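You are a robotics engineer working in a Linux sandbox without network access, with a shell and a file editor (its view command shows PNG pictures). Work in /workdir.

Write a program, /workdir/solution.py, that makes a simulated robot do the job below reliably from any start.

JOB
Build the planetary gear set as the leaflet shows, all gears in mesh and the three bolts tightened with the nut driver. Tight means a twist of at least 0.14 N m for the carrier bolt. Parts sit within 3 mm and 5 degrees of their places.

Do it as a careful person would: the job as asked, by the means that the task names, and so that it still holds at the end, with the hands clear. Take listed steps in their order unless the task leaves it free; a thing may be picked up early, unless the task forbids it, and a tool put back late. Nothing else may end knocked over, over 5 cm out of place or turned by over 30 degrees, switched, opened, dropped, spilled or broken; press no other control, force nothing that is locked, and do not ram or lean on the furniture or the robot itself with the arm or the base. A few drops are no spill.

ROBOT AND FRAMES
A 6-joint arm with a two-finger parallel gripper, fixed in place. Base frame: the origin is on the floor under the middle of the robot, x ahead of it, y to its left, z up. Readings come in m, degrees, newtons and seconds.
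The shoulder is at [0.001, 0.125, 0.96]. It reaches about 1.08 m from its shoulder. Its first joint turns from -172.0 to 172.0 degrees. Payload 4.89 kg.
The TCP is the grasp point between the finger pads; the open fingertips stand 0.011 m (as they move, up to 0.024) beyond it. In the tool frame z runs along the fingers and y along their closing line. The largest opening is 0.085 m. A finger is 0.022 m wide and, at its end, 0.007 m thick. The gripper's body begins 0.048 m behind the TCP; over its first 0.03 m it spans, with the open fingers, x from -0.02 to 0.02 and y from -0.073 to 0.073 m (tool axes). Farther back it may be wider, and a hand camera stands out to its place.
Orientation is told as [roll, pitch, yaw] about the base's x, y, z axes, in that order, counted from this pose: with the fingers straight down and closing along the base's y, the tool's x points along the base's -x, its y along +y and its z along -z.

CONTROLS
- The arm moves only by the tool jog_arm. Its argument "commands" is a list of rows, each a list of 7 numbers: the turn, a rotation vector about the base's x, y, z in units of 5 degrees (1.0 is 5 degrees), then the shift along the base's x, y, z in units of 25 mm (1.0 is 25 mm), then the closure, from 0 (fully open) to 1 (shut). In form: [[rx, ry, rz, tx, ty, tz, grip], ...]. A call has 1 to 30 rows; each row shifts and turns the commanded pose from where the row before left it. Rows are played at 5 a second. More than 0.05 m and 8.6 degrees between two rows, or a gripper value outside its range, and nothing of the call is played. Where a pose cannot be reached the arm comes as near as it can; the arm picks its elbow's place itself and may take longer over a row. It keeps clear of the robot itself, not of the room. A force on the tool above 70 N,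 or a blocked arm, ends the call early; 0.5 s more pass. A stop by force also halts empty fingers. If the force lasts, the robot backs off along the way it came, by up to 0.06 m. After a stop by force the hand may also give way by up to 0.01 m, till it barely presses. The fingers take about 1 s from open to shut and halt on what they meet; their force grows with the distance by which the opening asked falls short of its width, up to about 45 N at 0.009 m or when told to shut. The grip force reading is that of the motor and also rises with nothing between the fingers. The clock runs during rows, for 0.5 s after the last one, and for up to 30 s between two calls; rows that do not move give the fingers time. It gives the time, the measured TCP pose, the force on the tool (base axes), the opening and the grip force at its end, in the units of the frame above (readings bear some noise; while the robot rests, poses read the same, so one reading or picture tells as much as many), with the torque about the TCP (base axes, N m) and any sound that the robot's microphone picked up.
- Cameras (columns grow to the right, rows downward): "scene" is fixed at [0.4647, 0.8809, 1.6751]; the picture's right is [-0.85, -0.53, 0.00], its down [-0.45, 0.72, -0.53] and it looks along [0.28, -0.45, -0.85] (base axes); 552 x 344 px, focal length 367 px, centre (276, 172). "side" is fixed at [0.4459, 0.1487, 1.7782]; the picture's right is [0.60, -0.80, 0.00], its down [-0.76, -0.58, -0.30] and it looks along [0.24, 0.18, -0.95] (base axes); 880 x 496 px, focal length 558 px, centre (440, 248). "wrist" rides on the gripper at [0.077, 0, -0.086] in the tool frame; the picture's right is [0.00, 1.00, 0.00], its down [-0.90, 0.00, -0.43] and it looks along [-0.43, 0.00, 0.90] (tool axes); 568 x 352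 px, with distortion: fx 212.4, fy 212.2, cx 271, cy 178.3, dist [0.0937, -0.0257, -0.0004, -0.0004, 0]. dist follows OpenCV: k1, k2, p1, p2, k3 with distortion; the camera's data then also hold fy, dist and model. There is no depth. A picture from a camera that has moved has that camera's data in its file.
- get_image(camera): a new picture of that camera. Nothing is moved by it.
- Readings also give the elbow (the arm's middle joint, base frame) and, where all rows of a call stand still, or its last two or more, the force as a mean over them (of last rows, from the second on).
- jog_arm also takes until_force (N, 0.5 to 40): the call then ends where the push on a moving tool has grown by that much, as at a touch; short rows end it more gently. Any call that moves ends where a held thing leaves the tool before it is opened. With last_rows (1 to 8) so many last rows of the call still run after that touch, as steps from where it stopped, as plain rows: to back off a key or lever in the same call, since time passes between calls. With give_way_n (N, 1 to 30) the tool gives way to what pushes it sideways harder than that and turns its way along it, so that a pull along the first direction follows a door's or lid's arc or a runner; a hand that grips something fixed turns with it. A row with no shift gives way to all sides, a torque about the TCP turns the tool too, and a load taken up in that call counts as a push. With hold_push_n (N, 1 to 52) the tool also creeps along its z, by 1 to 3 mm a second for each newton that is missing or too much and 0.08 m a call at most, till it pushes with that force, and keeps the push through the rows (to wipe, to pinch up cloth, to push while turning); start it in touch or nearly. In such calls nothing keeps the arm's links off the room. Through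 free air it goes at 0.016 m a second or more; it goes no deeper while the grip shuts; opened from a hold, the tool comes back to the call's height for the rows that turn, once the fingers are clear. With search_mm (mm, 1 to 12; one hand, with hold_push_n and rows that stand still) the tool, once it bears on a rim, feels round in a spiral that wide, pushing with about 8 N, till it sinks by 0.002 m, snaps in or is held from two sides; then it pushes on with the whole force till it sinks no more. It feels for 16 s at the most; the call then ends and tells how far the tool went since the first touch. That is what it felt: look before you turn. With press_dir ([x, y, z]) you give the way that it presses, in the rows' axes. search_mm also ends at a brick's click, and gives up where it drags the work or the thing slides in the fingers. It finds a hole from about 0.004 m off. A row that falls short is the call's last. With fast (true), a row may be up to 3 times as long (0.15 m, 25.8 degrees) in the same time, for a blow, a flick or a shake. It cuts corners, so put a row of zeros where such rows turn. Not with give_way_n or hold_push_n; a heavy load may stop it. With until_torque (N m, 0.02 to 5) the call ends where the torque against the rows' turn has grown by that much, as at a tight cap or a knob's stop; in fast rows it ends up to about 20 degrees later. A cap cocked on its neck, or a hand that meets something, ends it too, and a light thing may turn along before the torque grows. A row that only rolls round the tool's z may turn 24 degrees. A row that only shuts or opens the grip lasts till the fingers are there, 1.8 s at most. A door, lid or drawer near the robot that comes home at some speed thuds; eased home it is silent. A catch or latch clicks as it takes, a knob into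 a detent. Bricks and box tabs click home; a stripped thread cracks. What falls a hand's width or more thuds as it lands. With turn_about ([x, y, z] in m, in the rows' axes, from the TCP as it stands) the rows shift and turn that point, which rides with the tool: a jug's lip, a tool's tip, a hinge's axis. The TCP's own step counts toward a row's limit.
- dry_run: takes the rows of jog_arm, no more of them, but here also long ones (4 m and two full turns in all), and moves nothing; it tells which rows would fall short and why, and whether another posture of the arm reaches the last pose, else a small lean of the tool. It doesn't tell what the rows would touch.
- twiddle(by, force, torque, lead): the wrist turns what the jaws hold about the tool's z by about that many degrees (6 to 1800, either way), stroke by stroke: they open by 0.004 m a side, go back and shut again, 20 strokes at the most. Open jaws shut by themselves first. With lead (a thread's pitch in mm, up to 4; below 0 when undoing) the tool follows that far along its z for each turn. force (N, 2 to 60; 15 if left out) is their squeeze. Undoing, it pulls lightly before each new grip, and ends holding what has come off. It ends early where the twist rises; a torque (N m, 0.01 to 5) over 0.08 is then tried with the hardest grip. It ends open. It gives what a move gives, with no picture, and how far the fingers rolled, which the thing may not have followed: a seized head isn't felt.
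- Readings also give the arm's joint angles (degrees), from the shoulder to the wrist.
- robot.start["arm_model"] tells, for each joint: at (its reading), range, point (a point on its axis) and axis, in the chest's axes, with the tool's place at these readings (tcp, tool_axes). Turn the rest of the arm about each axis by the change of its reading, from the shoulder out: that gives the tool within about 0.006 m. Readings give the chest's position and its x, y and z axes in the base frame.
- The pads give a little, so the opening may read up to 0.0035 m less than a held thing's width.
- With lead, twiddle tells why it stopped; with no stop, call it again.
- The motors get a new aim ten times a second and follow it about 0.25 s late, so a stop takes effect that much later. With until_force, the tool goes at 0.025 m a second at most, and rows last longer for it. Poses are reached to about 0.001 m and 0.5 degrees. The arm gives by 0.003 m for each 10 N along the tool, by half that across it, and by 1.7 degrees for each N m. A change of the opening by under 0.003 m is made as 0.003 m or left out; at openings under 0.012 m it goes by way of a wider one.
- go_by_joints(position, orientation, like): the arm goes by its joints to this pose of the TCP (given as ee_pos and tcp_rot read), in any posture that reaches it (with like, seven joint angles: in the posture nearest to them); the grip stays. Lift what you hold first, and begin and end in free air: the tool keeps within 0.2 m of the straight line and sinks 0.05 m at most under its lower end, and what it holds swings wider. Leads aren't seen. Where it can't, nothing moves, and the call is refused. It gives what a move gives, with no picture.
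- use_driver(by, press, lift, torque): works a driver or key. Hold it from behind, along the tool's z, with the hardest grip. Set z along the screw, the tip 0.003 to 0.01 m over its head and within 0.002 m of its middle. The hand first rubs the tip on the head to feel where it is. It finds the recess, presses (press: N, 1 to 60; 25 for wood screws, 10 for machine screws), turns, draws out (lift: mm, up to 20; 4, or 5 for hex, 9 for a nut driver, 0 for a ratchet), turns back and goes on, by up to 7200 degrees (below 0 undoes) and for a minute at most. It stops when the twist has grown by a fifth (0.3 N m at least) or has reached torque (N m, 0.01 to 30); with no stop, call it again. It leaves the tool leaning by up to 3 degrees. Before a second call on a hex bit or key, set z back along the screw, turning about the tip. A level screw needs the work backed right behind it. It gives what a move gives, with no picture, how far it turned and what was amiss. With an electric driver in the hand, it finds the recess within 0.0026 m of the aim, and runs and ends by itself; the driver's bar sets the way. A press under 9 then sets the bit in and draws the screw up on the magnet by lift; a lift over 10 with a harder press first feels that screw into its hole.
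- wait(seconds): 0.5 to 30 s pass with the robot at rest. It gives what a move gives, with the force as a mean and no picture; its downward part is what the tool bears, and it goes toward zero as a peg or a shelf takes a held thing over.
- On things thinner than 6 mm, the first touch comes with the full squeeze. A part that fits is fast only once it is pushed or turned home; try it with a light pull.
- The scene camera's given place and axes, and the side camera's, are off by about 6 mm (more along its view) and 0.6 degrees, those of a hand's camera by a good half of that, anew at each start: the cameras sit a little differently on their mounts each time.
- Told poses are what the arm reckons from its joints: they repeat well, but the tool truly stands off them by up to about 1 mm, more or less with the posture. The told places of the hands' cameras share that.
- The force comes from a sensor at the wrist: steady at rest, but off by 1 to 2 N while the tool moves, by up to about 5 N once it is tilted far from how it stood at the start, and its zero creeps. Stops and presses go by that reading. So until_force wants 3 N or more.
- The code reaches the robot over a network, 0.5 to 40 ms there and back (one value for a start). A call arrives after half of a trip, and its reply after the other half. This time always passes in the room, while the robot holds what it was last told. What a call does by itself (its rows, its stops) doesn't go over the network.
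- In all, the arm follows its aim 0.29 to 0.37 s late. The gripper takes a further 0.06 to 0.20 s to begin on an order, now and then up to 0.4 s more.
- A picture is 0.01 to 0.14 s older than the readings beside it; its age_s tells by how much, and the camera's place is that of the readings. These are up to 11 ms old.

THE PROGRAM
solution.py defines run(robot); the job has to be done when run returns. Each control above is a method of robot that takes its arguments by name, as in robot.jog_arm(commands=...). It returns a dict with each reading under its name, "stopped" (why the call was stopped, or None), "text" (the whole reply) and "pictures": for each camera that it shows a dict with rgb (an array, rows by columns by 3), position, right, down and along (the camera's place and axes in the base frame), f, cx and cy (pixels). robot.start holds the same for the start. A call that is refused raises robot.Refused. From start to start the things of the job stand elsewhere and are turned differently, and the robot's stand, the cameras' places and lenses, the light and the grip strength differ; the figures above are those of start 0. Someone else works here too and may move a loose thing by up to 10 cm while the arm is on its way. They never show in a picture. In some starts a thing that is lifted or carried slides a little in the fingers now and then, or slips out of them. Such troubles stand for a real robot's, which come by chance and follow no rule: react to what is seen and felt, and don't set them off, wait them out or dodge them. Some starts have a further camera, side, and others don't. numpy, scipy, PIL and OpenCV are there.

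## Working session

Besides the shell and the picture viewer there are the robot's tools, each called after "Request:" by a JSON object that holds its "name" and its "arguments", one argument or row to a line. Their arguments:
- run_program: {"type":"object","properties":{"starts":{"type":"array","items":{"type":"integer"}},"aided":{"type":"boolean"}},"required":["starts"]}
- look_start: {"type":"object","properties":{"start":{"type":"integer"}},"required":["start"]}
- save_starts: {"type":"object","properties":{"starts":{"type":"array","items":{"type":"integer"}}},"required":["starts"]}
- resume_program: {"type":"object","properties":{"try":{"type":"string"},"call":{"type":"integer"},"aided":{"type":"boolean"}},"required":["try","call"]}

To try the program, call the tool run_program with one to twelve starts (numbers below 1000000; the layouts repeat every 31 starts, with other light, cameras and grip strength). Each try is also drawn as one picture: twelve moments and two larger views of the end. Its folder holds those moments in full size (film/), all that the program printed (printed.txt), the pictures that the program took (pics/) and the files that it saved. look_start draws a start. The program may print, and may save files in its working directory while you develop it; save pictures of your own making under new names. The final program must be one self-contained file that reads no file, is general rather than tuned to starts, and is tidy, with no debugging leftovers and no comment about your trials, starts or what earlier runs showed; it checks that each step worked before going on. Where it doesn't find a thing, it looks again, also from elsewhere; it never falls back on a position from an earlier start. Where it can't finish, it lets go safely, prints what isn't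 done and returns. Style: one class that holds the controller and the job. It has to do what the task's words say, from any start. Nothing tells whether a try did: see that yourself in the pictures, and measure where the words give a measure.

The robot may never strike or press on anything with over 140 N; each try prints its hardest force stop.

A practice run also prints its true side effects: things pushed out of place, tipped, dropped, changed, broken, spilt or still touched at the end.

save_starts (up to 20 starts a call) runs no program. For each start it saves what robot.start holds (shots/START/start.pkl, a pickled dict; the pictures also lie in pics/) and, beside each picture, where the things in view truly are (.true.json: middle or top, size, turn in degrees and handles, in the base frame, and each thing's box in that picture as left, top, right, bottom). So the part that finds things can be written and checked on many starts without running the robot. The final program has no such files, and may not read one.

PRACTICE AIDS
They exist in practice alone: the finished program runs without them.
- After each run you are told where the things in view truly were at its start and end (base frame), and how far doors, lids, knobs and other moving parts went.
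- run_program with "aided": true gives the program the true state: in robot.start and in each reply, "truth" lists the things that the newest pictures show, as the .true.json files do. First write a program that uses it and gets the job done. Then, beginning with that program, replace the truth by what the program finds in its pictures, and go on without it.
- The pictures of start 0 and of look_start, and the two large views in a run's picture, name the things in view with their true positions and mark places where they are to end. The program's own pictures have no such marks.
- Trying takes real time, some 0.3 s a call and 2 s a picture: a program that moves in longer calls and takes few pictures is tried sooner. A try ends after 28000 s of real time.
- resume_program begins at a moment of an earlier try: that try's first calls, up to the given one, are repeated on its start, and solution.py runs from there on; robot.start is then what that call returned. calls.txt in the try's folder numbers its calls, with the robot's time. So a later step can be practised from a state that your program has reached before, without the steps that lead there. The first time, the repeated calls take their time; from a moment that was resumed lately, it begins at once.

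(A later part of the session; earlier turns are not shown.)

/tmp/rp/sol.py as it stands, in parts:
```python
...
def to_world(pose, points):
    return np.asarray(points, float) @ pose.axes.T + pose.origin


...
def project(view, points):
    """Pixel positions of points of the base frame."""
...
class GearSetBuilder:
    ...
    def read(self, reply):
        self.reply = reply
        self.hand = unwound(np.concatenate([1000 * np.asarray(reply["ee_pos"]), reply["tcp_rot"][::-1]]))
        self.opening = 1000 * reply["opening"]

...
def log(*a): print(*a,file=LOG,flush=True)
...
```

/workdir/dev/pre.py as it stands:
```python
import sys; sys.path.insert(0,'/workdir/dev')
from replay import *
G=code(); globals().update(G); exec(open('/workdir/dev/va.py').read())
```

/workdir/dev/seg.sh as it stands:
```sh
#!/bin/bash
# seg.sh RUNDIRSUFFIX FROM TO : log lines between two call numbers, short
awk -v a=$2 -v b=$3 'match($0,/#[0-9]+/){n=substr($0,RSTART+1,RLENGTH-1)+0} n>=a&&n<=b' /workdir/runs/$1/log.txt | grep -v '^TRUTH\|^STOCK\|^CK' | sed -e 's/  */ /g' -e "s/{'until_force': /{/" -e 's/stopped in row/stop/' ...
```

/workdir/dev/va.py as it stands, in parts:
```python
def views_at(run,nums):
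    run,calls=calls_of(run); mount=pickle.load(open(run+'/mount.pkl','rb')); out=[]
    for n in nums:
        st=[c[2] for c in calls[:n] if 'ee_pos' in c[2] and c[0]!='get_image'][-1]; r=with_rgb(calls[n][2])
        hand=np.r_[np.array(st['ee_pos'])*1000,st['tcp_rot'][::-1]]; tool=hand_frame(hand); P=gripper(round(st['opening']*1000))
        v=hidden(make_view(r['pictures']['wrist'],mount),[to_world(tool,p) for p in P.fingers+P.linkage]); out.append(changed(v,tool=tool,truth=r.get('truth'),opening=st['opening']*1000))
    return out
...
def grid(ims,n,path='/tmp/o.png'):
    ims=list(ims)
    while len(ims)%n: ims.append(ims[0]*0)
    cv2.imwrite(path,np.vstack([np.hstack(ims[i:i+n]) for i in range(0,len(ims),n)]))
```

```bash
cd /workdir; dev/seg.sh 025_start8 350 375 220; grep -a -A1 'TROUBLE #369' runs/025_start8/log.txt | cut -c1-900
```

```text
 #350 2 [770.6 310.1 822.3] [63. -0.2 0.3] F [0.5, 1.4, 0.7] M [-0.21, 0.06, -0.01] op 10.0 36.2 
 #351 5 {8} [770.4 309.7 812.3] [63. -0.2 0.3] F [-0.5, 1.5, 1.1] M [-0.23, -0.06, 0.01] op 10.0 36.0 stop 5: FORCE 
 #352 2 {15} [770.6 309.8 812.3] [63. 0. 0.4] F [-5.8, -0.1, 11.1] M [-0.28, 0.12, 0.01] op 10.0 35.8 
 #353 2 [770.8 310. 821.8] [63. -0.2 0.3] F [0.0, 1.5, -0.7] M [-0.22, -0.03, -0.01] op 10.0 35.9 
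 #354 2 [770. 309.7 821.8] [63. -0.2 0.3] F [0.0, 1.4, -0.3] M [-0.21, -0.02, -0.01] op 10.0 35.7 
 #355 5 {8} [769.6 309.6 808.8] [63. -0.2 0.3] F [-0.8, 1.7, 1.1] M [-0.24, -0.11, 0.02] op 10.0 35.9 stop 5: FORCE 
INSERT #355 bolt lowerings 4 left -0.2
 #356 twi 0 {'by': 360, 'lead': 1.0} [770.1 310.5 808.1] [-116.9 0.3 -0.4] F [0.1, 1.9, 0.4] M [-0.28, -0.01, 0.0] op 15.6 0.2 fingers rolled: 360.0 | strokes: 3
 #357 5 [770.3 310.5 852.4] [-116.9 0.3 -0.4] F [0.2, 1.1, -0.1] M [-0.15, 0.0, -0.01] op 15.6 0.0 
SITS #358 bolt True 0.51 gap 1.2 
CONFIRM #358 bolt 13 TRUE d=[230.22 -1.62 31.93] tilt 90 real 870s
 #359 1 [770.4 310.5 852.3] [-116.9 0.3 -0.4] F [0.2, 1.2, -0.3] M [-0.17, 0.0, -0.01] op 49.6 0.1 
 #360 13 [571.9 189.2 812.5] [-127.5 59.8 0.2] F [-2.5, 2.4, 0.0] M [-0.19, -0.18, -0.49] op 49.6 0.0 
 #362 7 [505.6 240.7 812.4] [-128.1 59.7 0.1] F [-1.7, 1.4, -0.3] M [-0.1, -0.15, -0.36] op 49.6 0.0 
MEASURE #363 bolt 0.67 [519.8 259.04 749.79] moved [-0.48 -1.05 2.47] lean 77.4 spin -130.9 TRUE d=[-20.2 -51.96 2.79] tilt 90 
PICK #363 bolt raise cost 109.1 [ 505.76 239.49 770.24 -125.67 60. 0. ] 22
 #364 1 [505.6 241.6 812.4] [-128.1 59.7 0.1] F [-1.9, 2.0, -0.4] M [-0.13, -0.16, -0.42] op 21.6 0.0 
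 #365 2 [506.1 239.4 812.3] [-126.1 59.7 0.1] F [-2.0, 1.5, -0.3] M [-0.1, -0.17, -0.39] op 21.6 0.0 
 #366 14 {5.0} [506.3 239.9 770.2] [-126. 59.8 0.2] F [-1.2, 1.6, 0.4] M [-0.18, -0.06, -0.32] op 21.6 0.1 
 #367 1 [506.2 239.1 772.5] [-125.4 60.1 0.4] F [-1.2, 1.6, 1.4] M [-0.14, -0.14, -0.38] op 0.0 26.0 stop 1: the held thing left the tool 
 #368 1 [506.2 239.1 772.5] [-125.4 60.1 0.4] F [-1.5, 1.7, -0.2] M [-0.12, -0.13, -0.36] op 22.1 0.1 
 #369 4 [506.4 238.9 812. ] [-125.4 60.1 0.4] F [-1.3, 2.3, -0.6] M [-0.12, -0.14, -0.39] op 22.1 0.0 
TROUBLE #369 RuntimeError('the fingers missed the bolt') in ['fit', 'bring_to_seat', 'take', 'pick', 'pick']
 #372 7 [506.3 239.2 911. ] [-125.4 60.1 0.4] F [-1.4, 1.8, -1.2] M [-0.03, -0.18, -0.35] op 22.1 0.0 
 #373 1 [506.3 239.2 911.1] [-125.5 60.1 0.4] F [-1.5, 1.7, -1.3] M [-0.02, -0.19, -0.35] op 85.2 0.0 
TROUBLE #373 RuntimeError('there is no way for the arm to a pose') in ['<lambda>', 'recover', 'survey', 'travel']
TROUBLE #369 RuntimeError('the fingers missed the bolt') in ['fit', 'bring_to_seat', 'take', 'pick', 'pick']
TRUTH [('t carrier', [751, 272, 757], 0), ('st washer', [732, 235, 751], 0), ('st washer', [728, 307, 751], 0), ('st washer', [792, 275, 751], 0), ('st washer', [750, 272, 751], 0), ('e bearing', [733, 235, 761], 0), ('anet gear', [792, 275, 761], 0), ('e bearing', [728, 306, 761], 0), ('anet gear', [728, 307, 761], 0), ('e bearing', [792, 275, 761], 0), ('anet gear', [733, 235, 761], 0), ('sun gear', [751, 272, 780], 0), ('ring gear', [751, 272, 766], 0), ('ier plate', [751, 272, 781], 0), ('t bearing', [555, -115, 745], 0), ('rier bolt', [540, 311, 747], 90)]
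```

```bash
cd /workdir; cat dev/va.py; ls runs/025_start8/pics | tail -22; cat > /tmp/a.py <<'E'
exec(open('/workdir/dev/pre.py').read())
vs=views_at('025_start8',[361,363,371])
ims=[cv2.resize(np.clip(v.image[:,:,::-1],0,255).astype(np.uint8),None,fx=1.5,fy=1.5) for v in vs]
cv2.imwrite('/tmp/o.png',np.vstack(ims))
E
python3 /tmp/a.py
```

```text
def views_at(run,nums):
    run,calls=calls_of(run); mount=pickle.load(open(run+'/mount.pkl','rb')); out=[]
    for n in nums:
        st=[c[2] for c in calls[:n] if 'ee_pos' in c[2] and c[0]!='get_image'][-1]; r=with_rgb(calls[n][2])
        hand=np.r_[np.array(st['ee_pos'])*1000,st['tcp_rot'][::-1]]; tool=hand_frame(hand); P=gripper(round(st['opening']*1000))
        v=hidden(make_view(r['pictures']['wrist'],mount),[to_world(tool,p) for p in P.fingers+P.linkage]); out.append(changed(v,tool=tool,truth=r.get('truth'),opening=st['opening']*1000))
    return out
def sv(run,end):
    r,calls=calls_of(run); nums=[]; i=end
    while i>0 and (calls[i][0]!='get_image' or [c[2] for c in calls[:i] if c[0]!='get_image'][-1]['ee_pos'][2]>0.95):
        if calls[i][0]=='get_image': nums.append(i)
        i-=1
    return views_at(run,nums[::-1])
def dev_at(run,ck):
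    r,calls=calls_of(run)
    class F: Refused=Exception
    F.start=[c[2] for c in calls[:ck+1] if 'ee_pos' in c[2] and c[0]!='get_image'][-1]
    d=Dev(F); d.restore(r+'/ck%d.pkl'%ck); return d
def grid(ims,n,path='/tmp/o.png'):
    ims=list(ims)
    while len(ims)%n: ims.append(ims[0]*0)
    cv2.imwrite(path,np.vstack([np.hstack(ims[i:i+n]) for i in range(0,len(ims),n)]))
413_wrist.json
413_wrist.png
416_scene.json
416_scene.png
417_wrist.json
417_wrist.png
420_scene.json
420_scene.png
421_wrist.json
421_wrist.png
424_scene.json
424_scene.png
425_wrist.json
425_wrist.png
428_scene.json
428_scene.png
429_wrist.json
429_wrist.png
432_scene.json
432_scene.png
433_wrist.json
433_wrist.png
```

View /tmp/o.png

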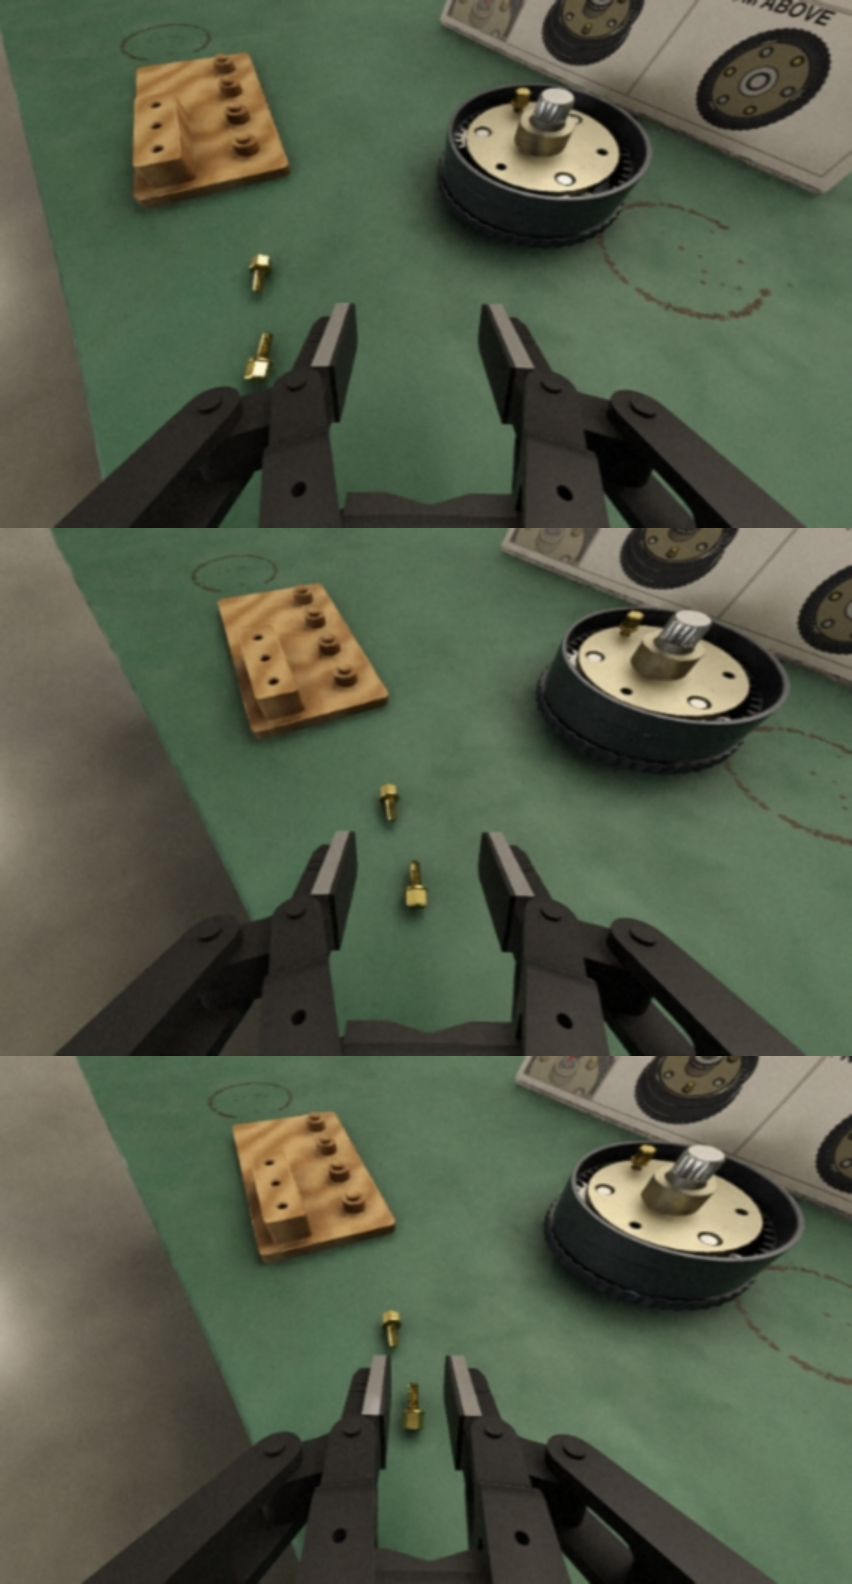

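```bash
cd /workdir; for s in 2 3 7 8 9 11 12 13 15 16; do echo "== $s"; grep -a 'MEASURE.* bolt\|PICK.* bolt\|INSERT.* bolt\|TROUBLE' runs/025_start$s/log.txt | sed 's/  */ /g' | sed "s/ in \[.*//" | cut -c1-150 | head -24; done
```

```text
== 2
MEASURE #317 bolt 0.65 [526.66 208.42 745.99] moved [ 0.26 0.08 -0.36] lean 84.2 spin -134.2 TRUE d=[ -8.34 -186.58 -1.01] tilt 90 
PICK #317 bolt move cost 200.3 [512.88 196.98 766.33 39.67 0. 0. ] 22
MEASURE #331 bolt 0.62 [577.43 142.73 745.93] moved [-2.57 2.73 -0.05] lean 83.4 spin -133.2 TRUE d=[ 42.43 -252.27 -1.07] tilt 90 
PICK #331 bolt raise cost 102.9 [ 560.33 123.95 763.5 -132.31 60. 0. ] 22
INSERT #342 bolt lowerings 1 left -1.8
MEASURE #349 bolt 0.52 [633.53 453.46 765.37] moved [-1.27 0.61 0. ] lean 0.0 spin 35.9 TRUE d=[98.53 58.46 18.37] tilt 90 
PICK #349 bolt fit cost 0.0 [633.53 453.46 795.4 35.91 0. 0. ] 22
INSERT #361 bolt lowerings 2 left -0.3
MEASURE #369 bolt 0.61 [536.16 396.21 745.88] moved [ 0.54 0.13 -1.37] lean 82.7 spin -134.7 TRUE d=[ 1.16 1.21 -1.12] tilt 90 
PICK #369 bolt raise cost 110.5 [ 519.55 379.42 765.23 -134.7 53. 0. ] 22
INSERT #383 bolt lowerings 2 left -1.7
MEASURE #390 bolt 0.53 [633.21 452.8 765.37] moved [0. 0.24 0. ] lean 0.0 spin 35.7 TRUE d=[ 1.21 0.8 -0.63] tilt 0 
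PICK #390 bolt fit cost 0.1 [633.21 452.8 795.4 35.75 0. 0. ] 22
INSERT #401 bolt lowerings 1 left -0.0
MEASURE #409 bolt 0.64 [829.91 399.7 745.83] moved [-2.3 -0.38 0.31] lean 82.1 spin -136.5 TRUE d=[155.91 187.7 -32.17] tilt 0 
PICK #409 bolt raise cost 117.2 [ 814.57 384.15 766.65 -134.62 46. 0. ] 22
INSERT #420 bolt lowerings 1 left -1.1
MEASURE #427 bolt 0.54 [631.14 452.84 765.37] moved [-1.7 0.04 0. ] lean 0.0 spin 35.4 TRUE d=[-42.86 240.84 -12.63] tilt 0 
PICK #427 bolt fit cost 0.1 [631.14 452.84 795.4 35.44 0. 0. ] 22
INSERT #438 bolt lowerings 1 left -0.2
TROUBLE #572 RuntimeError('the nut driver slipped out of the fingers')
TROUBLE #627 RuntimeError('the nut driver is not where it was seen')
TROUBLE #699 RuntimeError('the nut driver is not where it was seen')
TROUBLE #834 RuntimeError("the nut driver doesn't go into its seat")
== 3
TROUBLE #183 RuntimeError('the fingers met something beside the planet gear')
MEASURE #343 bolt 0.69 [624.69 244.24 745.77] moved [-0.09 0.35 -0.97] lean 82.2 spin -164.7 TRUE d=[-152.31 -376.76 -1.23] tilt 90 
PICK #343 bolt move cost 200.3 [607.19 240.81 766.73 11.08 0. 0. ] 22
MEASURE #359 bolt 0.56 [614.51 247.67 745.96] moved [ 4.51 -2.33 0.21] lean 84.8 spin -118.1 TRUE d=[-162.49 -373.33 -1.04] tilt 90 
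PICK #359 bolt raise cost 103.0 [ 598.94 227.57 763.21 -127.77 60. 0. ] 22
INSERT #370 bolt lowerings 1 left -1.7
MEASURE #377 bolt 0.53 [562.08 462.82 765.3 ] moved [0.46 0.53 0. ] lean 0.0 spin 40.3 TRUE d=[-214.92 -158.18 18.3 ] tilt 90 
PICK #377 bolt fit cost 0.0 [562.08 462.82 795.33 40.31 0. 0. ] 22
INSERT #388 bolt lowerings 1 left -0.1
MEASURE #396 bolt 0.62 [699.48 654.35 745.69] moved [ 1.05 0.35 -1.34] lean 81.1 spin -29.5 TRUE d=[-77.52 33.35 -1.31] tilt 90 
PICK #396 bolt move cost 217.0 [710.55 648.2 769.02 -29.02 -15. 0. ] 22
MEASURE #410 bolt 0.57 [707.49 506.96 747.94] moved [-2.51 -3.04 2.25] lean 77.0 spin -53.5 TRUE d=[ -69.51 -114.04 0.94] tilt 90 
PICK #410 bolt raise cost 101.8 [722.82 487.03 766.99 -52.42 60. 0. ] 22
TROUBLE #416 RuntimeError('the fingers missed the bolt')
MEASURE #460 bolt 0.53 [700.12 525.24 745.43] moved [-0.55 0.29 -1.25] lean 78.0 spin 0.3 TRUE d=[-76.88 -95.76 -1.57] tilt 90 
PICK #460 bolt move cost 200.8 [717.73 525.06 767.71 -0.57 0. 0. ] 22
MEASURE #474 bolt 0.69 [709.53 510.57 745.58] moved [-0.47 0.57 0.15] lean 74.3 spin -50.4 TRUE d=[ -67.47 -110.43 -1.42] tilt 90 
PICK #474 bolt raise cost 101.9 [723.37 489.76 765.23 -56.38 60. 0. ] 22
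INSERT #485 bolt lowerings 1 left -1.4
MEASURE #492 bolt 0.51 [560.33 461.81 765.3 ] moved [-0.88 0.4 0. ] lean 0.0 spin 40.5 TRUE d=[-216.67 -159.19 18.3 ] tilt 90 
PICK #492 bolt fit cost 0.0 [560.33 461.81 795.33 40.54 0. 0. ] 22
INSERT #503 bolt lowerings 1 left -0.3
MEASURE #511 bolt 0.65 [778.63 620.24 746.19] moved [ 0.26 0. -0.92] lean 88.1 spin 119.0 TRUE d=[ 1.63 -0.76 -0.81] tilt 90 
PICK #511 bolt move cost 244.9 [766.4 630.23 767.41 -29.2 -28. 0. ] 22
== 7
MEASURE #322 bolt 0.61 [548.86 360.08 745.02] moved [ 1.28 -0.01 -2.14] lean 78.7 spin 0.7 TRUE d=[ 26.86 -76.92 -1.98] tilt 90 
PICK #322 bolt move cost 205.7 [566.5 359.51 767.07 -1.86 0. 0. ] 22
MEASURE #338 bolt 0.46 [538.16 289.95 745.48] moved [-1.84 -0.05 0.46] lean 84.7 spin -62.0 TRUE d=[ 16.16 -147.05 -1.52] tilt 90 
PICK #338 bolt raise cost 101.8 [550.39 267.65 762.76 -61.26 60. 0. ] 22
INSERT #350 bolt lowerings 1 left -1.4
MEASURE #357 bolt 0.55 [559.39 577.12 764.83] moved [ 0.55 -0.59 0. ] lean 0.0 spin 50.6 TRUE d=[ 37.39 140.12 17.83] tilt 90 
PICK #357 bolt fit cost 0.0 [559.39 577.12 794.86 50.6 0. 0. ] 22
INSERT #368 bolt lowerings 1 left -0.3
MEASURE #378 bolt 0.58 [521.56 436.61 745.79] moved [ 0.09 0.06 -1.42] lean 89.3 spin 43.2 TRUE d=[-0.44 -0.39 -1.21] tilt 90 
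MEASURE #383 bolt 0.59 [522.05 436.49 745.46] moved [ 0.5 -0.12 -0.33] lean 84.4 spin 31.5 TRUE d=[ 0.05 -0.51 -1.54] tilt 90 
PICK #383 bolt move cost 200.3 [538.15 444.34 765.75 26. 0. 0. ] 22
MEASURE #399 bolt 0.65 [540.6 407.65 745.9 ] moved [ 0.6 -2.35 0.45] lean 91.1 spin -49.2 TRUE d=[ 0.6 -0.35 -1.1 ] tilt 90 
PICK #399 bolt raise cost 102.4 [516.55 415.93 761.76 161.02 60. 0. ] 22
INSERT #410 bolt lowerings 1 left -1.4
MEASURE #417 bolt 0.65 [557.89 577.16 764.83] moved [-0.12 0.28 0. ] lean 0.0 spin 50.6 TRUE d=[-0.11 -0.84 -1.17] tilt 0 
PICK #417 bolt fit cost 0.0 [557.89 577.16 794.86 50.64 0. 0. ] 22
INSERT #428 bolt lowerings 1 left 1.3
MEASURE #436 bolt 0.60 [796.03 323.25 745.67] moved [ 0.19 0.04 -0.84] lean 87.5 spin 150.0 TRUE d=[168.03 -10.75 -32.33] tilt 0 
PICK #436 bolt move cost 201.1 [780.32 332. 765. -29.12 0. 0. ] 22
MEASURE #453 bolt 0.45 [777.79 272.43 745.81] moved [-2.21 2.43 0.16] lean 89.7 spin -76.0 TRUE d=[149.79 -61.57 -32.19] tilt 0 
PICK #453 bolt raise cost 103.0 [ 762.07 252.37 761.93 -128.09 60. 0. ] 22
TROUBLE #459 RuntimeError('the bolt slipped out of the fingers')
MEASURE #498 bolt 0.58 [652.9 535.86 744.85] moved [ 1.3 0.44 -1.6 ] lean 76.6 spin 0.0 TRUE d=[ 24.9 201.86 -33.15] tilt 0 
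PICK #498 bolt move cost 200.9 [670.39 534.98 767.54 -2.86 0. 0. ] 22
== 8
MEASURE #318 bolt 0.58 [481.15 188.48 746.8 ] moved [-0.43 -0.68 -0.66] lean 87.9 spin -8.4 TRUE d=[ -58.85 -122.52 -0.2 ] tilt 90 
PICK #318 bolt raise cost 100.4 [506.6 189.59 763.33 2.48 60. 0. ] 22
INSERT #330 bolt lowerings 1 left -1.4
MEASURE #337 bolt 0.49 [542.99 500.35 765.93] moved [-1.08 0.56 0. ] lean 0.0 spin 45.9 TRUE d=[ 2.99 189.35 18.93] tilt 90 
PICK #337 bolt fit cost 0.0 [542.99 500.35 795.97 45.87 0. 0. ] 22
INSERT #355 bolt lowerings 4 left -0.2
MEASURE #363 bolt 0.67 [519.8 259.04 749.79] moved [-0.48 -1.05 2.47] lean 77.4 spin -130.9 TRUE d=[-20.2 -51.96 2.79] tilt 90 
PICK #363 bolt raise cost 109.1 [ 505.76 239.49 770.24 -125.67 60. 0. ] 22
TROUBLE #369 RuntimeError('the fingers missed the bolt')
TROUBLE #373 RuntimeError('there is no way for the arm to a pose')
TROUBLE #377 RuntimeError('there is no way for the arm to a pose')
TROUBLE #381 RuntimeError('there is no way for the arm to a pose')
TROUBLE #385 RuntimeError('there is no way for the arm to a pose')
TROUBLE #389 RuntimeError('there is no way for the arm to a pose')
== 9
MEASURE #333 bolt 0.56 [537.49 424.14 745.36] moved [-0.23 -0.62 -0.35] lean 87.0 spin 115.9 TRUE d=[ 0.49 -0.86 -1.64] tilt 90 
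PICK #333 bolt raise cost 101.5 [524.98 446.33 762.1 119.4 60. 0. ] 22
INSERT #346 bolt lowerings 1 left -1.8
MEASURE #353 bolt 0.51 [625.84 556.45 764.55] moved [-0.28 -0.67 0. ] lean 0.0 spin 43.2 TRUE d=[-0.16 -0.55 -1.45] tilt 0 
PICK #353 bolt fit cost 0.0 [625.84 556.45 794.58 43.21 0. 0. ] 22
INSERT #364 bolt lowerings 1 left 0.0
MEASURE #374 bolt 0.63 [538.86 635.3 745.55] moved [-0.07 0.16 -2.66] lean 90.0 spin -138.9 TRUE d=[-175.14 241.3 -32.45] tilt 0 
PICK #374 bolt raise cost 115.1 [553.05 618.23 765.31 -50.26 53. 0. ] 22
INSERT #386 bolt lowerings 1 left -0.2
MEASURE #393 bolt 0.52 [627.96 554.09 764.55] moved [ 3.18 -2.53 0. ] lean 0.0 spin 43.2 TRUE d=[-86.04 160.09 -13.45] tilt 0 
PICK #393 bolt fit cost 0.0 [627.96 554.09 794.58 43.18 0. 0. ] 22
INSERT #406 bolt lowerings 1 left 0.3
MEASURE #414 bolt 0.65 [764.72 633.98 745.18] moved [-0.13 0.85 -2.37] lean 84.4 spin -58.0 TRUE d=[ 50.72 239.98 -32.82] tilt 0 
PICK #414 bolt raise cost 109.1 [775.78 613.07 764.17 -62.11 53. 0. ] 22
INSERT #425 bolt lowerings 1 left -1.9
MEASURE #432 bolt 0.58 [626.51 553.47 764.55] moved [-0.12 -1.28 0. ] lean 0.0 spin 43.7 TRUE d=[-87.49 159.47 -13.45] tilt 0 
PICK #432 bolt fit cost 0.0 [626.51 553.47 794.58 43.66 0. 0. ] 22
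INSERT #444 bolt lowerings 1 left 0.1
== 11
TROUBLE #208 RuntimeError('the fingers missed the planet gear')
MEASURE #376 bolt 0.63 [542.44 464.59 749.8 ] moved [-0.07 -0.92 1.75] lean 78.7 spin -123.2 TRUE d=[-198.56 -26.41 2.8 ] tilt 90 
PICK #376 bolt raise cost 110.5 [ 527.69 446.33 770.04 -128.94 53. 0. ] 22
INSERT #387 bolt lowerings 1 left -1.2
MEASURE #394 bolt 0.48 [614.21 557.27 765.68] moved [0.79 0.24 0. ] lean 0.0 spin 43.5 TRUE d=[-126.79 66.27 18.68] tilt 90 
PICK #394 bolt fit cost 0.0 [614.21 557.27 795.71 43.51 0. 0. ] 22
INSERT #406 bolt lowerings 1 left 1.5
MEASURE #414 bolt 0.50 [741.25 491.39 745.73] moved [ 1.24 0.22 -2.68] lean 77.1 spin 36.2 TRUE d=[ 0.25 0.39 -1.27] tilt 90 
PICK #414 bolt move cost 200.1 [754.91 502.4 768.29 38.86 0. 0. ] 22
MEASURE #428 bolt 0.55 [756.13 429.36 745.81] moved [-3.87 -0.64 0.07] lean 78.0 spin -60.8 TRUE d=[-0.87 1.36 -1.19] tilt 90 
PICK #428 bolt raise cost 101.8 [769.38 407.92 764.63 -58.28 60. 0. ] 22
INSERT #473 bolt lowerings 11 left 10.4
TROUBLE #473 RuntimeError("the bolt doesn't go into its seat")
INSERT #519 bolt lowerings 11 left 10.3
INSERT #586 bolt lowerings 11 left 10.4
TROUBLE #586 RuntimeError("the bolt doesn't go into its seat")
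INSERT #627 bolt lowerings 11 left 10.8
TROUBLE #633 RuntimeError('the bolt slipped out of the fingers')
MEASURE #672 bolt 0.38 [748.85 82.33 752.68] moved [-0.53 -0.74 -0.41] lean 180.0 spin 180.0 TRUE d=[ 0.85 -0.67 -0.32] tilt 180 
PICK #672 bolt move cost 200.1 [748.85 82.33 765.22 12. 0. 0. ] 22
MEASURE #688 bolt 0.57 [748.16 96.97 746.34] moved [ 8.16 6.97 -9.42] lean 72.4 spin -91.4 TRUE d=[0.16 0.97 0.34] tilt 76 
PICK #688 bolt raise cost 102.1 [744.48 72.38 766.41 -98.52 60. 0. ] 22
TROUBLE #694 RuntimeError('the bolt slipped out of the fingers')
MEASURE #733 bolt 0.49 [735.44 115.89 746.04] moved [-0.41 1.49 -0.07] lean 80.8 spin 94.8 TRUE d=[-0.56 0.89 0.04] tilt 76 
== 12
MEASURE #328 bolt 0.55 [730.9 267.03 745.98] moved [ 0.69 0.29 -1.25] lean 81.5 spin 47.6 TRUE d=[ 16.9 -86.97 -1.02] tilt 90 
PICK #328 bolt move cost 200.5 [743.13 279.96 767.16 46.58 0. 0. ] 22
MEASURE #342 bolt 0.63 [757.08 268.83 748.58] moved [ 7.08 -1.17 2.6 ] lean 79.1 spin 81.8 TRUE d=[ 43.08 -85.17 1.58] tilt 90 
PICK #342 bolt raise cost 101.2 [759.82 293.92 767.15 83.75 60. 0. ] 22
INSERT #353 bolt lowerings 1 left -1.8
MEASURE #360 bolt 0.57 [551.94 563.51 765.57] moved [0.63 0.09 0. ] lean 0.0 spin 46.0 TRUE d=[-162.06 209.51 18.57] tilt 90 
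PICK #360 bolt fit cost 0.1 [551.94 563.51 795.6 45.98 0. 0. ] 22
INSERT #371 bolt lowerings 1 left -0.4
MEASURE #379 bolt 0.60 [714.52 353.66 745.59] moved [ 0.43 -0.97 -1.22] lean 76.7 spin -27.2 TRUE d=[ 0.52 -0.34 -1.41] tilt 90 
PICK #379 bolt move cost 201.1 [730.11 345.68 768.25 -27.12 0. 0. ] 22
TROUBLE #395 RuntimeError('the bolt is not where it was seen')
MEASURE #434 bolt 0.56 [749.06 467.81 745.96] moved [ 0.88 -0.57 -0.5 ] lean 81.3 spin -58.2 TRUE d=[ 6.06 116.81 -0.04] tilt 90 
PICK #434 bolt raise cost 115.9 [759.39 448.6 766.96 -61.72 46. 0. ] 22
INSERT #448 bolt lowerings 2 left -1.2
MEASURE #455 bolt 0.52 [550.64 562.5 765.57] moved [ 0.8 -0.62 0. ] lean 0.0 spin 46.1 TRUE d=[-34.36 192.5 -12.43] tilt 0 
PICK #455 bolt fit cost 0.1 [550.64 562.5 795.6 46.07 0. 0. ] 22
INSERT #466 bolt lowerings 1 left 0.0
TROUBLE #476 RuntimeError('the bolt is not where it was seen')
TROUBLE #515 RuntimeError('the bolt is not where it was seen')
TROUBLE #560 RuntimeError('the bolt is not where it was seen')
TROUBLE #599 RuntimeError('the bolt is not where it was seen')
TROUBLE #642 RuntimeError('the bolt is not where it was seen')
TROUBLE #685 RuntimeError('the bolt is not where it was seen')
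== 13
TROUBLE #285 RuntimeError('the carrier plate is not where it was seen')
MEASURE #362 bolt 0.63 [688.14 160.81 745.2 ] moved [ 0.61 -0.29 -2.04] lean 85.9 spin 117.7 TRUE d=[-183.86 -240.19 -1.8 ] tilt 90 
PICK #362 bolt raise cost 116.0 [678.59 180.54 765.2 115.84 46. 0. ] 22
INSERT #373 bolt lowerings 1 left -1.1
MEASURE #380 bolt 0.50 [656.47 256.19 764.46] moved [-2.63 -0.79 0. ] lean 0.0 spin 22.5 TRUE d=[-215.53 -144.81 17.46] tilt 90 
PICK #380 bolt fit cost 0.0 [656.47 256.19 794.5 22.5 0. 0. ] 22
INSERT #391 bolt lowerings 1 left -0.2
MEASURE #399 bolt 0.59 [778.52 460.12 744.91] moved [ 0.87 0.69 -1.99] lean 82.0 spin 50.6 TRUE d=[-93.48 59.12 -2.09] tilt 90 
PICK #399 bolt move cost 200.3 [790. 473.76 765.96 49.92 0. 0. ] 22
MEASURE #413 bolt 0.59 [687.9 519.56 744.69] moved [-2.1 -0.44 -0.2 ] lean 79.1 spin -48.6 TRUE d=[-184.1 118.56 -2.31] tilt 90 
PICK #413 bolt raise cost 101.8 [703.92 500.04 763.25 -50.63 60. 0. ] 22
INSERT #428 bolt lowerings 2 left -1.8
MEASURE #435 bolt 0.49 [654.82 256.91 764.46] moved [-2.31 -0.97 0. ] lean 0.0 spin 21.9 TRUE d=[-217.18 -144.09 17.46] tilt 90 
PICK #435 bolt fit cost 0.0 [654.82 256.91 794.5 21.91 0. 0. ] 22
INSERT #446 bolt lowerings 1 left -0.3
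MEASURE #454 bolt 0.64 [872.05 400.94 744.91] moved [ 1.28 0.56 -1.48] lean 81.9 spin 29.2 TRUE d=[ 0.05 -0.06 -2.09] tilt 90 
PICK #454 bolt move cost 215.6 [882.67 407.92 767.99 33.31 -15. 0. ] 22
MEASURE #468 bolt 0.53 [807.67 339.27 745.2 ] moved [-2.33 -0.73 0.3 ] lean 86.0 spin 123.3 TRUE d=[-0.33 -0.73 -1.8 ] tilt 102 
PICK #468 bolt raise cost 101.8 [796.97 362.36 762.18 114.86 60. 0. ] 22
INSERT #488 bolt lowerings 4 left 0.6
MEASURE #495 bolt 0.48 [652.74 257.73 764.46] moved [-2.9 -1.23 0. ] lean 0.0 spin 21.4 TRUE d=[ 0.74 -0.27 -1.54] tilt 0 
PICK #495 bolt fit cost 0.0 [652.74 257.73 794.5 21.39 0. 0. ] 22
INSERT #506 bolt lowerings 1 left -0.3
TROUBLE #673 RuntimeError('the hand has no room to seat the nut driver')
== 15
MEASURE #325 bolt 0.68 [432.83 472.02 745.77] moved [-0.68 -0.67 -0.5 ] lean 85.4 spin 172.6 TRUE d=[-40.17 329.02 -1.23] tilt 90 
PICK #325 bolt raise cost 102.1 [409.01 480.98 762.88 159.38 60. 0. ] 22
INSERT #339 bolt lowerings 2 left -1.7
MEASURE #346 bolt 0.56 [514.26 474.51 765.08] moved [1.27 0.49 0. ] lean 0.0 spin 51.5 TRUE d=[-232.74 48.51 18.08] tilt 90 
PICK #346 bolt fit cost 0.1 [514.26 474.51 795.11 51.52 0. 0. ] 22
INSERT #357 bolt lowerings 1 left -0.1
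MEASURE #365 bolt 0.53 [746.02 426.83 745.69] moved [-0.39 1.13 -1. ] lean 84.2 spin 103.0 TRUE d=[273.02 283.83 -1.31] tilt 90 
PICK #365 bolt raise cost 115.3 [743.16 448.54 766.05 97.49 46. 0. ] 22
INSERT #376 bolt lowerings 1 left -1.2
MEASURE #383 bolt 0.58 [512.54 473.84 765.08] moved [-0.23 -0.19 0. ] lean 0.0 spin 51.3 TRUE d=[-0.46 0.84 -0.92] tilt 0 
PICK #383 bolt fit cost 0.1 [512.54 473.84 795.11 51.32 0. 0. ] 22
INSERT #394 bolt lowerings 1 left 0.1
MEASURE #404 bolt 0.53 [472.03 143.84 746.09] moved [ 0.7 0.81 -1.01] lean 90.2 spin 151.3 TRUE d=[-0.97 0.84 -0.91] tilt 90 
MEASURE #409 bolt 0.59 [472.63 143.52 745.57] moved [ 0.6 -0.32 -0.51] lean 82.6 spin 28.2 TRUE d=[-0.37 0.52 -1.43] tilt 90 
MEASURE #416 bolt 0.53 [471.91 143.47 745.92] moved [-0.72 -0.05 0.35] lean 87.6 spin 30.9 TRUE d=[-1.09 0.47 -1.08] tilt 90 
PICK #416 bolt move cost 200.2 [487.53 152.4 765.21 29.75 0. 0. ] 22
MEASURE #432 bolt 0.58 [521.61 152.83 745.71] moved [ 1.61 2.83 -0.22] lean 84.4 spin -43.3 TRUE d=[ 0.61 0.83 -1.29] tilt 90 
PICK #432 bolt raise cost 108.2 [538.63 136.4 764.69 -43.96 53. 0. ] 22
INSERT #443 bolt lowerings 1 left -1.4
MEASURE #450 bolt 0.53 [512.3 472.41 765.08] moved [0.63 0.03 0. ] lean 0.0 spin 51.7 TRUE d=[-0.7 0.41 -0.92] tilt 0 
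PICK #450 bolt fit cost 0.1 [512.3 472.41 795.11 51.66 0. 0. ] 22
INSERT #461 bolt lowerings 1 left -0.4
== 16
MEASURE #349 bolt 0.49 [445.25 467.69 744.8 ] moved [-1.26 0.3 -2.72] lean 75.4 spin -60.0 TRUE d=[-24.75 -35.31 -1.2 ] tilt 76 
PICK #349 bolt raise cost 102.2 [457.54 445.86 764.21 -60.63 60. 0. ] 22
INSERT #393 bolt lowerings 11 left 10.7
TROUBLE #393 RuntimeError("the bolt doesn't go into its seat")
INSERT #434 bolt lowerings 11 left 10.6
INSERT #508 bolt lowerings 11 left 10.6
TROUBLE #508 RuntimeError("the bolt doesn't go into its seat")
INSERT #550 bolt lowerings 11 left 10.4
INSERT #622 bolt lowerings 11 left 10.8
TROUBLE #622 RuntimeError("the bolt doesn't go into its seat")
INSERT #662 bolt lowerings 11 left 10.5
INSERT #735 bolt lowerings 11 left 10.3
TROUBLE #735 RuntimeError("the bolt doesn't go into its seat")
INSERT #778 bolt lowerings 11 left 10.8
INSERT #851 bolt lowerings 11 left 10.7
TROUBLE #851 RuntimeError("the bolt doesn't go into its seat")
INSERT #894 bolt lowerings 11 left 11.1
INSERT #969 bolt lowerings 11 left 10.5
TROUBLE #969 RuntimeError("the bolt doesn't go into its seat")
INSERT #1009 bolt lowerings 11 left 10.8
TROUBLE #1009 RuntimeError("the bolt doesn't go into its seat")
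INSERT #1053 bolt lowerings 11 left 10.7
INSERT #1128 bolt lowerings 12 left 11.0
TROUBLE #1128 RuntimeError("the bolt doesn't go into its seat")
```

```bash
cd /workdir; dev/seg.sh 025_start16 344 393 150
```

```text
 #344 21 [533.6 486.1 811.9] [-60.6 59.8 0.3] F [1.4, -2.3, -1.6] M [0.38, 0.11, 0.05] op 50.3 0.0 
 #346 10 [383.6 403.9 811.6] [-61.1 59.8 0.3] F [1.3, -1.9, -1.6] M [0.35, 0.12, 0.05] op 50.3 0.1 
 #348 7 [458. 445.4 811.3] [-61.2 59.8 0.2] F [0.8, -2.6, -1.7] M [0.39, 0.07, -0.05] op 50.3 0.1 
MEASURE #349 bolt 0.49 [445.25 467.69 744.8 ] moved [-1.26 0.3 -2.72] lean 75.4 spin -60.0 TRUE d=[-24.75 -35.31 -1.2 ] tilt 76 
PICK #349 bolt raise cost 102.2 [457.54 445.86 764.21 -60.63 60. 0. ] 22
 #350 1 [458. 445.4 811.3] [-61.1 59.8 0.2] F [1.1, -2.6, -1.5] M [0.38, 0.09, -0.02] op 22.4 0.1 
 #351 2 [458.1 445.4 811.4] [-60.6 59.8 0.2] F [0.8, -2.1, -1.5] M [0.33, 0.07, -0.03] op 22.4 0.0 
 #352 16 {5.0} [458.2 445.5 763.6] [-60.7 59.8 0.2] F [1.1, -2.1, -1.3] M [0.33, 0.09, 0.0] op 22.4 0.0 
 #353 1 [458.2 445.5 763.5] [-60.6 59.8 0.2] F [1.0, -2.2, -1.2] M [0.32, 0.07, -0.01] op 10.0 36.8 
 #354 3 [456.9 446.2 778.2] [-60.7 59.8 0.2] F [1.1, -2.4, -2.0] M [0.42, 0.12, -0.01] op 10.0 36.9 
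 #355 24 [527.8 682. 842.4] [ 60.4 -15.9 0.3] F [0.5, 0.6, -0.2] M [-0.07, 0.02, -0.01] op 10.0 36.4 
 #357 7 [497.2 630. 832.7] [ 60.4 -15.9 0.3] F [0.4, 0.9, 0.3] M [-0.13, 0.04, 0.0] op 10.0 36.6 
GRIP #358 bolt [ 0.12 -0.08 43.65] change [0. 0. 0.] [0. 0. 0.] score 0.47 TRUE d=[ 32.91 137.3 57.19] tilt 76 
MEASURE #358 wooden block 0.82 [533.65 653.42 753.73] moved [-0.7 -0. 0.05] lean 0.0 spin -99.8 
 #359 2 [496.2 629.9 813.3] [ 59.9 -15.9 0.3] F [0.8, 0.9, 0.2] M [-0.12, 0.07, 0.0] op 10.0 36.8 
 #360 5 {8} [496.4 629.9 810.1] [ 59.9 -16. 0.3] F [0.9, 1.3, 1.0] M [-0.07, 0.06, 0.0] op 10.0 36.6 stop 5: FORCE 
 #361 2 [496.3 630. 813.3] [ 59.9 -15.9 0.3] F [0.7, 0.6, -0.2] M [-0.07, 0.06, -0.01] op 10.0 37.2 
 #362 2 [496.9 631.2 813.1] [ 59.9 -15.9 0.3] F [0.9, 0.8, -0.2] M [-0.1, 0.1, 0.0] op 10.0 36.8 
 #363 5 {8} [497.2 631.2 809.6] [ 59.9 -15.9 0.3] F [1.1, 1.3, 0.8] M [-0.07, 0.03, -0.01] op 10.0 37.1 stop 5: FORCE 
 #364 2 [497.1 631.3 813.2] [ 59.9 -15.9 0.3] F [0.5, 1.1, -0.3] M [-0.13, 0.03, -0.03] op 10.0 36.6 
 #365 2 [495.5 630.8 813.1] [ 59.9 -15.9 0.3] F [0.4, 0.6, -0.2] M [-0.06, 0.02, -0.02] op 10.0 36.7 
 #366 5 {8} [495.7 630.8 810.1] [ 59.9 -15.9 0.3] F [1.3, 1.3, 1.0] M [-0.12, 0.09, -0.01] op 10.0 36.6 stop 5: FORCE 
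 #367 2 [495.6 630.7 812.8] [ 59.9 -15.9 0.3] F [0.8, 0.8, -0.2] M [-0.11, 0.07, -0.01] op 10.0 37.1 
 #368 2 [496. 628.9 812.7] [ 59.9 -15.9 0.3] F [0.6, 0.9, -0.2] M [-0.11, 0.05, -0.01] op 10.0 36.9 
 #369 5 {8} [496.2 629.3 809.7] [ 59.9 -15.9 0.3] F [0.5, 1.2, 0.5] M [-0.12, 0.03, -0.02] op 10.0 37.0 stop 5: FORCE 
 #370 2 [495.9 629.1 813.1] [ 59.9 -15.9 0.3] F [0.7, 0.8, -0.1] M [-0.1, 0.06, -0.01] op 10.0 37.1 
 #371 2 [497.5 629.9 813.4] [ 59.9 -15.9 0.3] F [0.6, 1.0, -0.1] M [-0.13, 0.04, -0.03] op 10.0 37.1 
 #372 5 {8} [497.6 629.8 809.3] [ 59.9 -15.9 0.3] F [0.6, 0.7, 0.4] M [-0.09, 0.03, -0.01] op 10.0 36.9 stop 5: FORCE 
 #373 2 [497.7 630. 813.4] [ 59.9 -15.9 0.3] F [0.6, 0.6, 0.2] M [-0.08, 0.06, -0.01] op 10.0 36.7 
 #374 2 [496.9 632. 813.4] [ 59.9 -15.9 0.3] F [0.7, 0.7, -0.1] M [-0.07, 0.06, -0.01] op 10.0 36.9 
 #375 5 {8} [497.1 632.3 809.1] [ 59.9 -15.9 0.3] F [1.2, 0.8, 0.9] M [-0.05, 0.07, 0.01] op 10.0 36.8 stop 5: FORCE 
 #376 2 [497.2 632.1 813.2] [ 59.9 -15.9 0.3] F [0.5, 1.0, 0.0] M [-0.13, 0.04, -0.03] op 10.0 37.1 
 #377 2 [495.5 632.6 813.1] [ 59.9 -15.9 0.3] F [0.8, 1.3, -0.5] M [-0.14, 0.06, -0.02] op 10.0 37.4 
 #378 2 [495.4 632.6 813.1] [ 59.9 -15.9 0.3] F [0.7, 1.2, -0.1] M [-0.16, 0.06, -0.02] op 10.0 37.2 
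 #379 2 [495.6 631.5 812.9] [ 59.9 -15.9 0.3] F [0.6, 0.9, -0.3] M [-0.11, 0.04, -0.01] op 10.0 37.3 
 #380 5 {8} [495.8 631.7 808.7] [ 59.9 -15.9 0.3] F [0.5, 0.8, 0.3] M [-0.1, 0.03, -0.01] op 10.0 36.7 stop 5: FORCE 
 #381 2 [495.6 631.8 813.1] [ 59.9 -15.9 0.3] F [0.6, 0.7, -0.3] M [-0.08, 0.05, -0.03] op 10.0 36.9 
 #382 2 [495. 630.4 813.3] [ 59.9 -15.9 0.3] F [0.6, 0.7, -0.4] M [-0.07, 0.05, -0.02] op 10.0 36.8 
 #383 5 {8} [494.7 629.8 808.4] [ 59.9 -15.9 0.3] F [0.8, 1.2, 0.3] M [-0.13, 0.06, -0.01] op 10.0 37.1 stop 5: FORCE 
 #384 2 [494.4 630.2 813.9] [ 59.9 -15.9 0.3] F [0.4, 1.1, -0.3] M [-0.14, 0.02, -0.04] op 10.0 36.6 
 #385 2 [494.9 629. 812.5] [ 59.9 -15.9 0.3] F [0.7, 1.0, -0.1] M [-0.13, 0.06, -0.01] op 10.0 36.7 
 #386 5 {8} [494.9 629. 808.2] [ 59.9 -15.9 0.3] F [0.3, 1.0, 0.0] M [-0.1, 0.0, -0.03] op 10.0 36.2 stop 5: FORCE 
 #387 2 [494.7 629.1 813.4] [ 59.9 -15.9 0.3] F [0.4, 1.3, -0.2] M [-0.16, 0.01, -0.03] op 10.0 36.3 
 #388 2 [497. 628.8 813.4] [ 59.9 -15.9 0.3] F [0.4, 1.0, -0.1] M [-0.12, 0.02, -0.03] op 10.0 36.7 
 #389 5 {8} [496.7 628.6 808.1] [ 59.9 -15.9 0.3] F [0.5, 1.1, 0.2] M [-0.1, 0.02, -0.03] op 10.0 37.2 stop 5: FORCE 
 #390 2 [497.4 628.9 813.7] [ 59.9 -15.9 0.3] F [0.4, 0.9, -0.3] M [-0.11, 0.01, -0.03] op 10.0 37.0 
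 #391 2 [498. 630.1 813.3] [ 59.9 -15.9 0.3] F [0.5, 0.8, -0.4] M [-0.09, 0.03, -0.02] op 10.0 36.8 
 #392 5 {8} [498. 630. 808.] [ 59.9 -15.9 0.3] F [0.6, 0.8, 0.7] M [-0.07, 0.03, -0.01] op 10.0 37.1 stop 5: FORCE 
 #393 2 [498. 630.2 813. ] [ 59.9 -15.9 0.3] F [0.7, 0.7, -0.2] M [-0.1, 0.06, -0.01] op 10.0 36.4 
INSERT #393 bolt lowerings 11 left 10.7
TROUBLE #393 RuntimeError("the bolt doesn't go into its seat") in ['fit', 'bring_to_seat', 'take', 'put_down', 'stand_in_rack', 'insert', 'insert']
```

```bash
cd /workdir; cat > /tmp/a.py <<'E'
exec(open('/workdir/dev/pre.py').read())
import re
ims=[]
for s in (16,11,13,2,9,15):
    run='025_start%d'%s; L=open('/workdir/runs/%s/log.txt'%run).read().split('\n')
    lean=None; k=0
    for i,l in enumerate(L):
        if l.startswith('PICK') and ' bolt ' in l: mode=l.split()[3]; 
        if l.startswith('GRIP') and ' bolt ' in l and mode=='raise' and k<(2 if s==16 else 3):
            n=int(l.split()[1][1:]); v=views_at(run,[n])[0]; k+=1
            ins=next((x for x in L[i:] if x.startswith('INSERT')),'')
            c=project(v,to_world(v.tool,[0,0,28]))
            a=cv2.warpAffine(v.image[:,:,::-1].copy(),np.array([[1/4.,0,c[0]-30],[0,1/4.,c[1]-35]]),(240,280),flags=cv2.INTER_CUBIC|cv2.WARP_INVERSE_MAP)
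            a=(255*(np.clip(a,0,255)/255.)**0.7).astype(np.uint8)
            cv2.putText(a,'%d #%d low %s'%(s,n,ins.split()[4] if ins else ''),(3,12),0,.45,(0,255,255),1); ims.append(a)
grid(ims,6)
E
python3 /tmp/a.py
```

```text
(no output)
```

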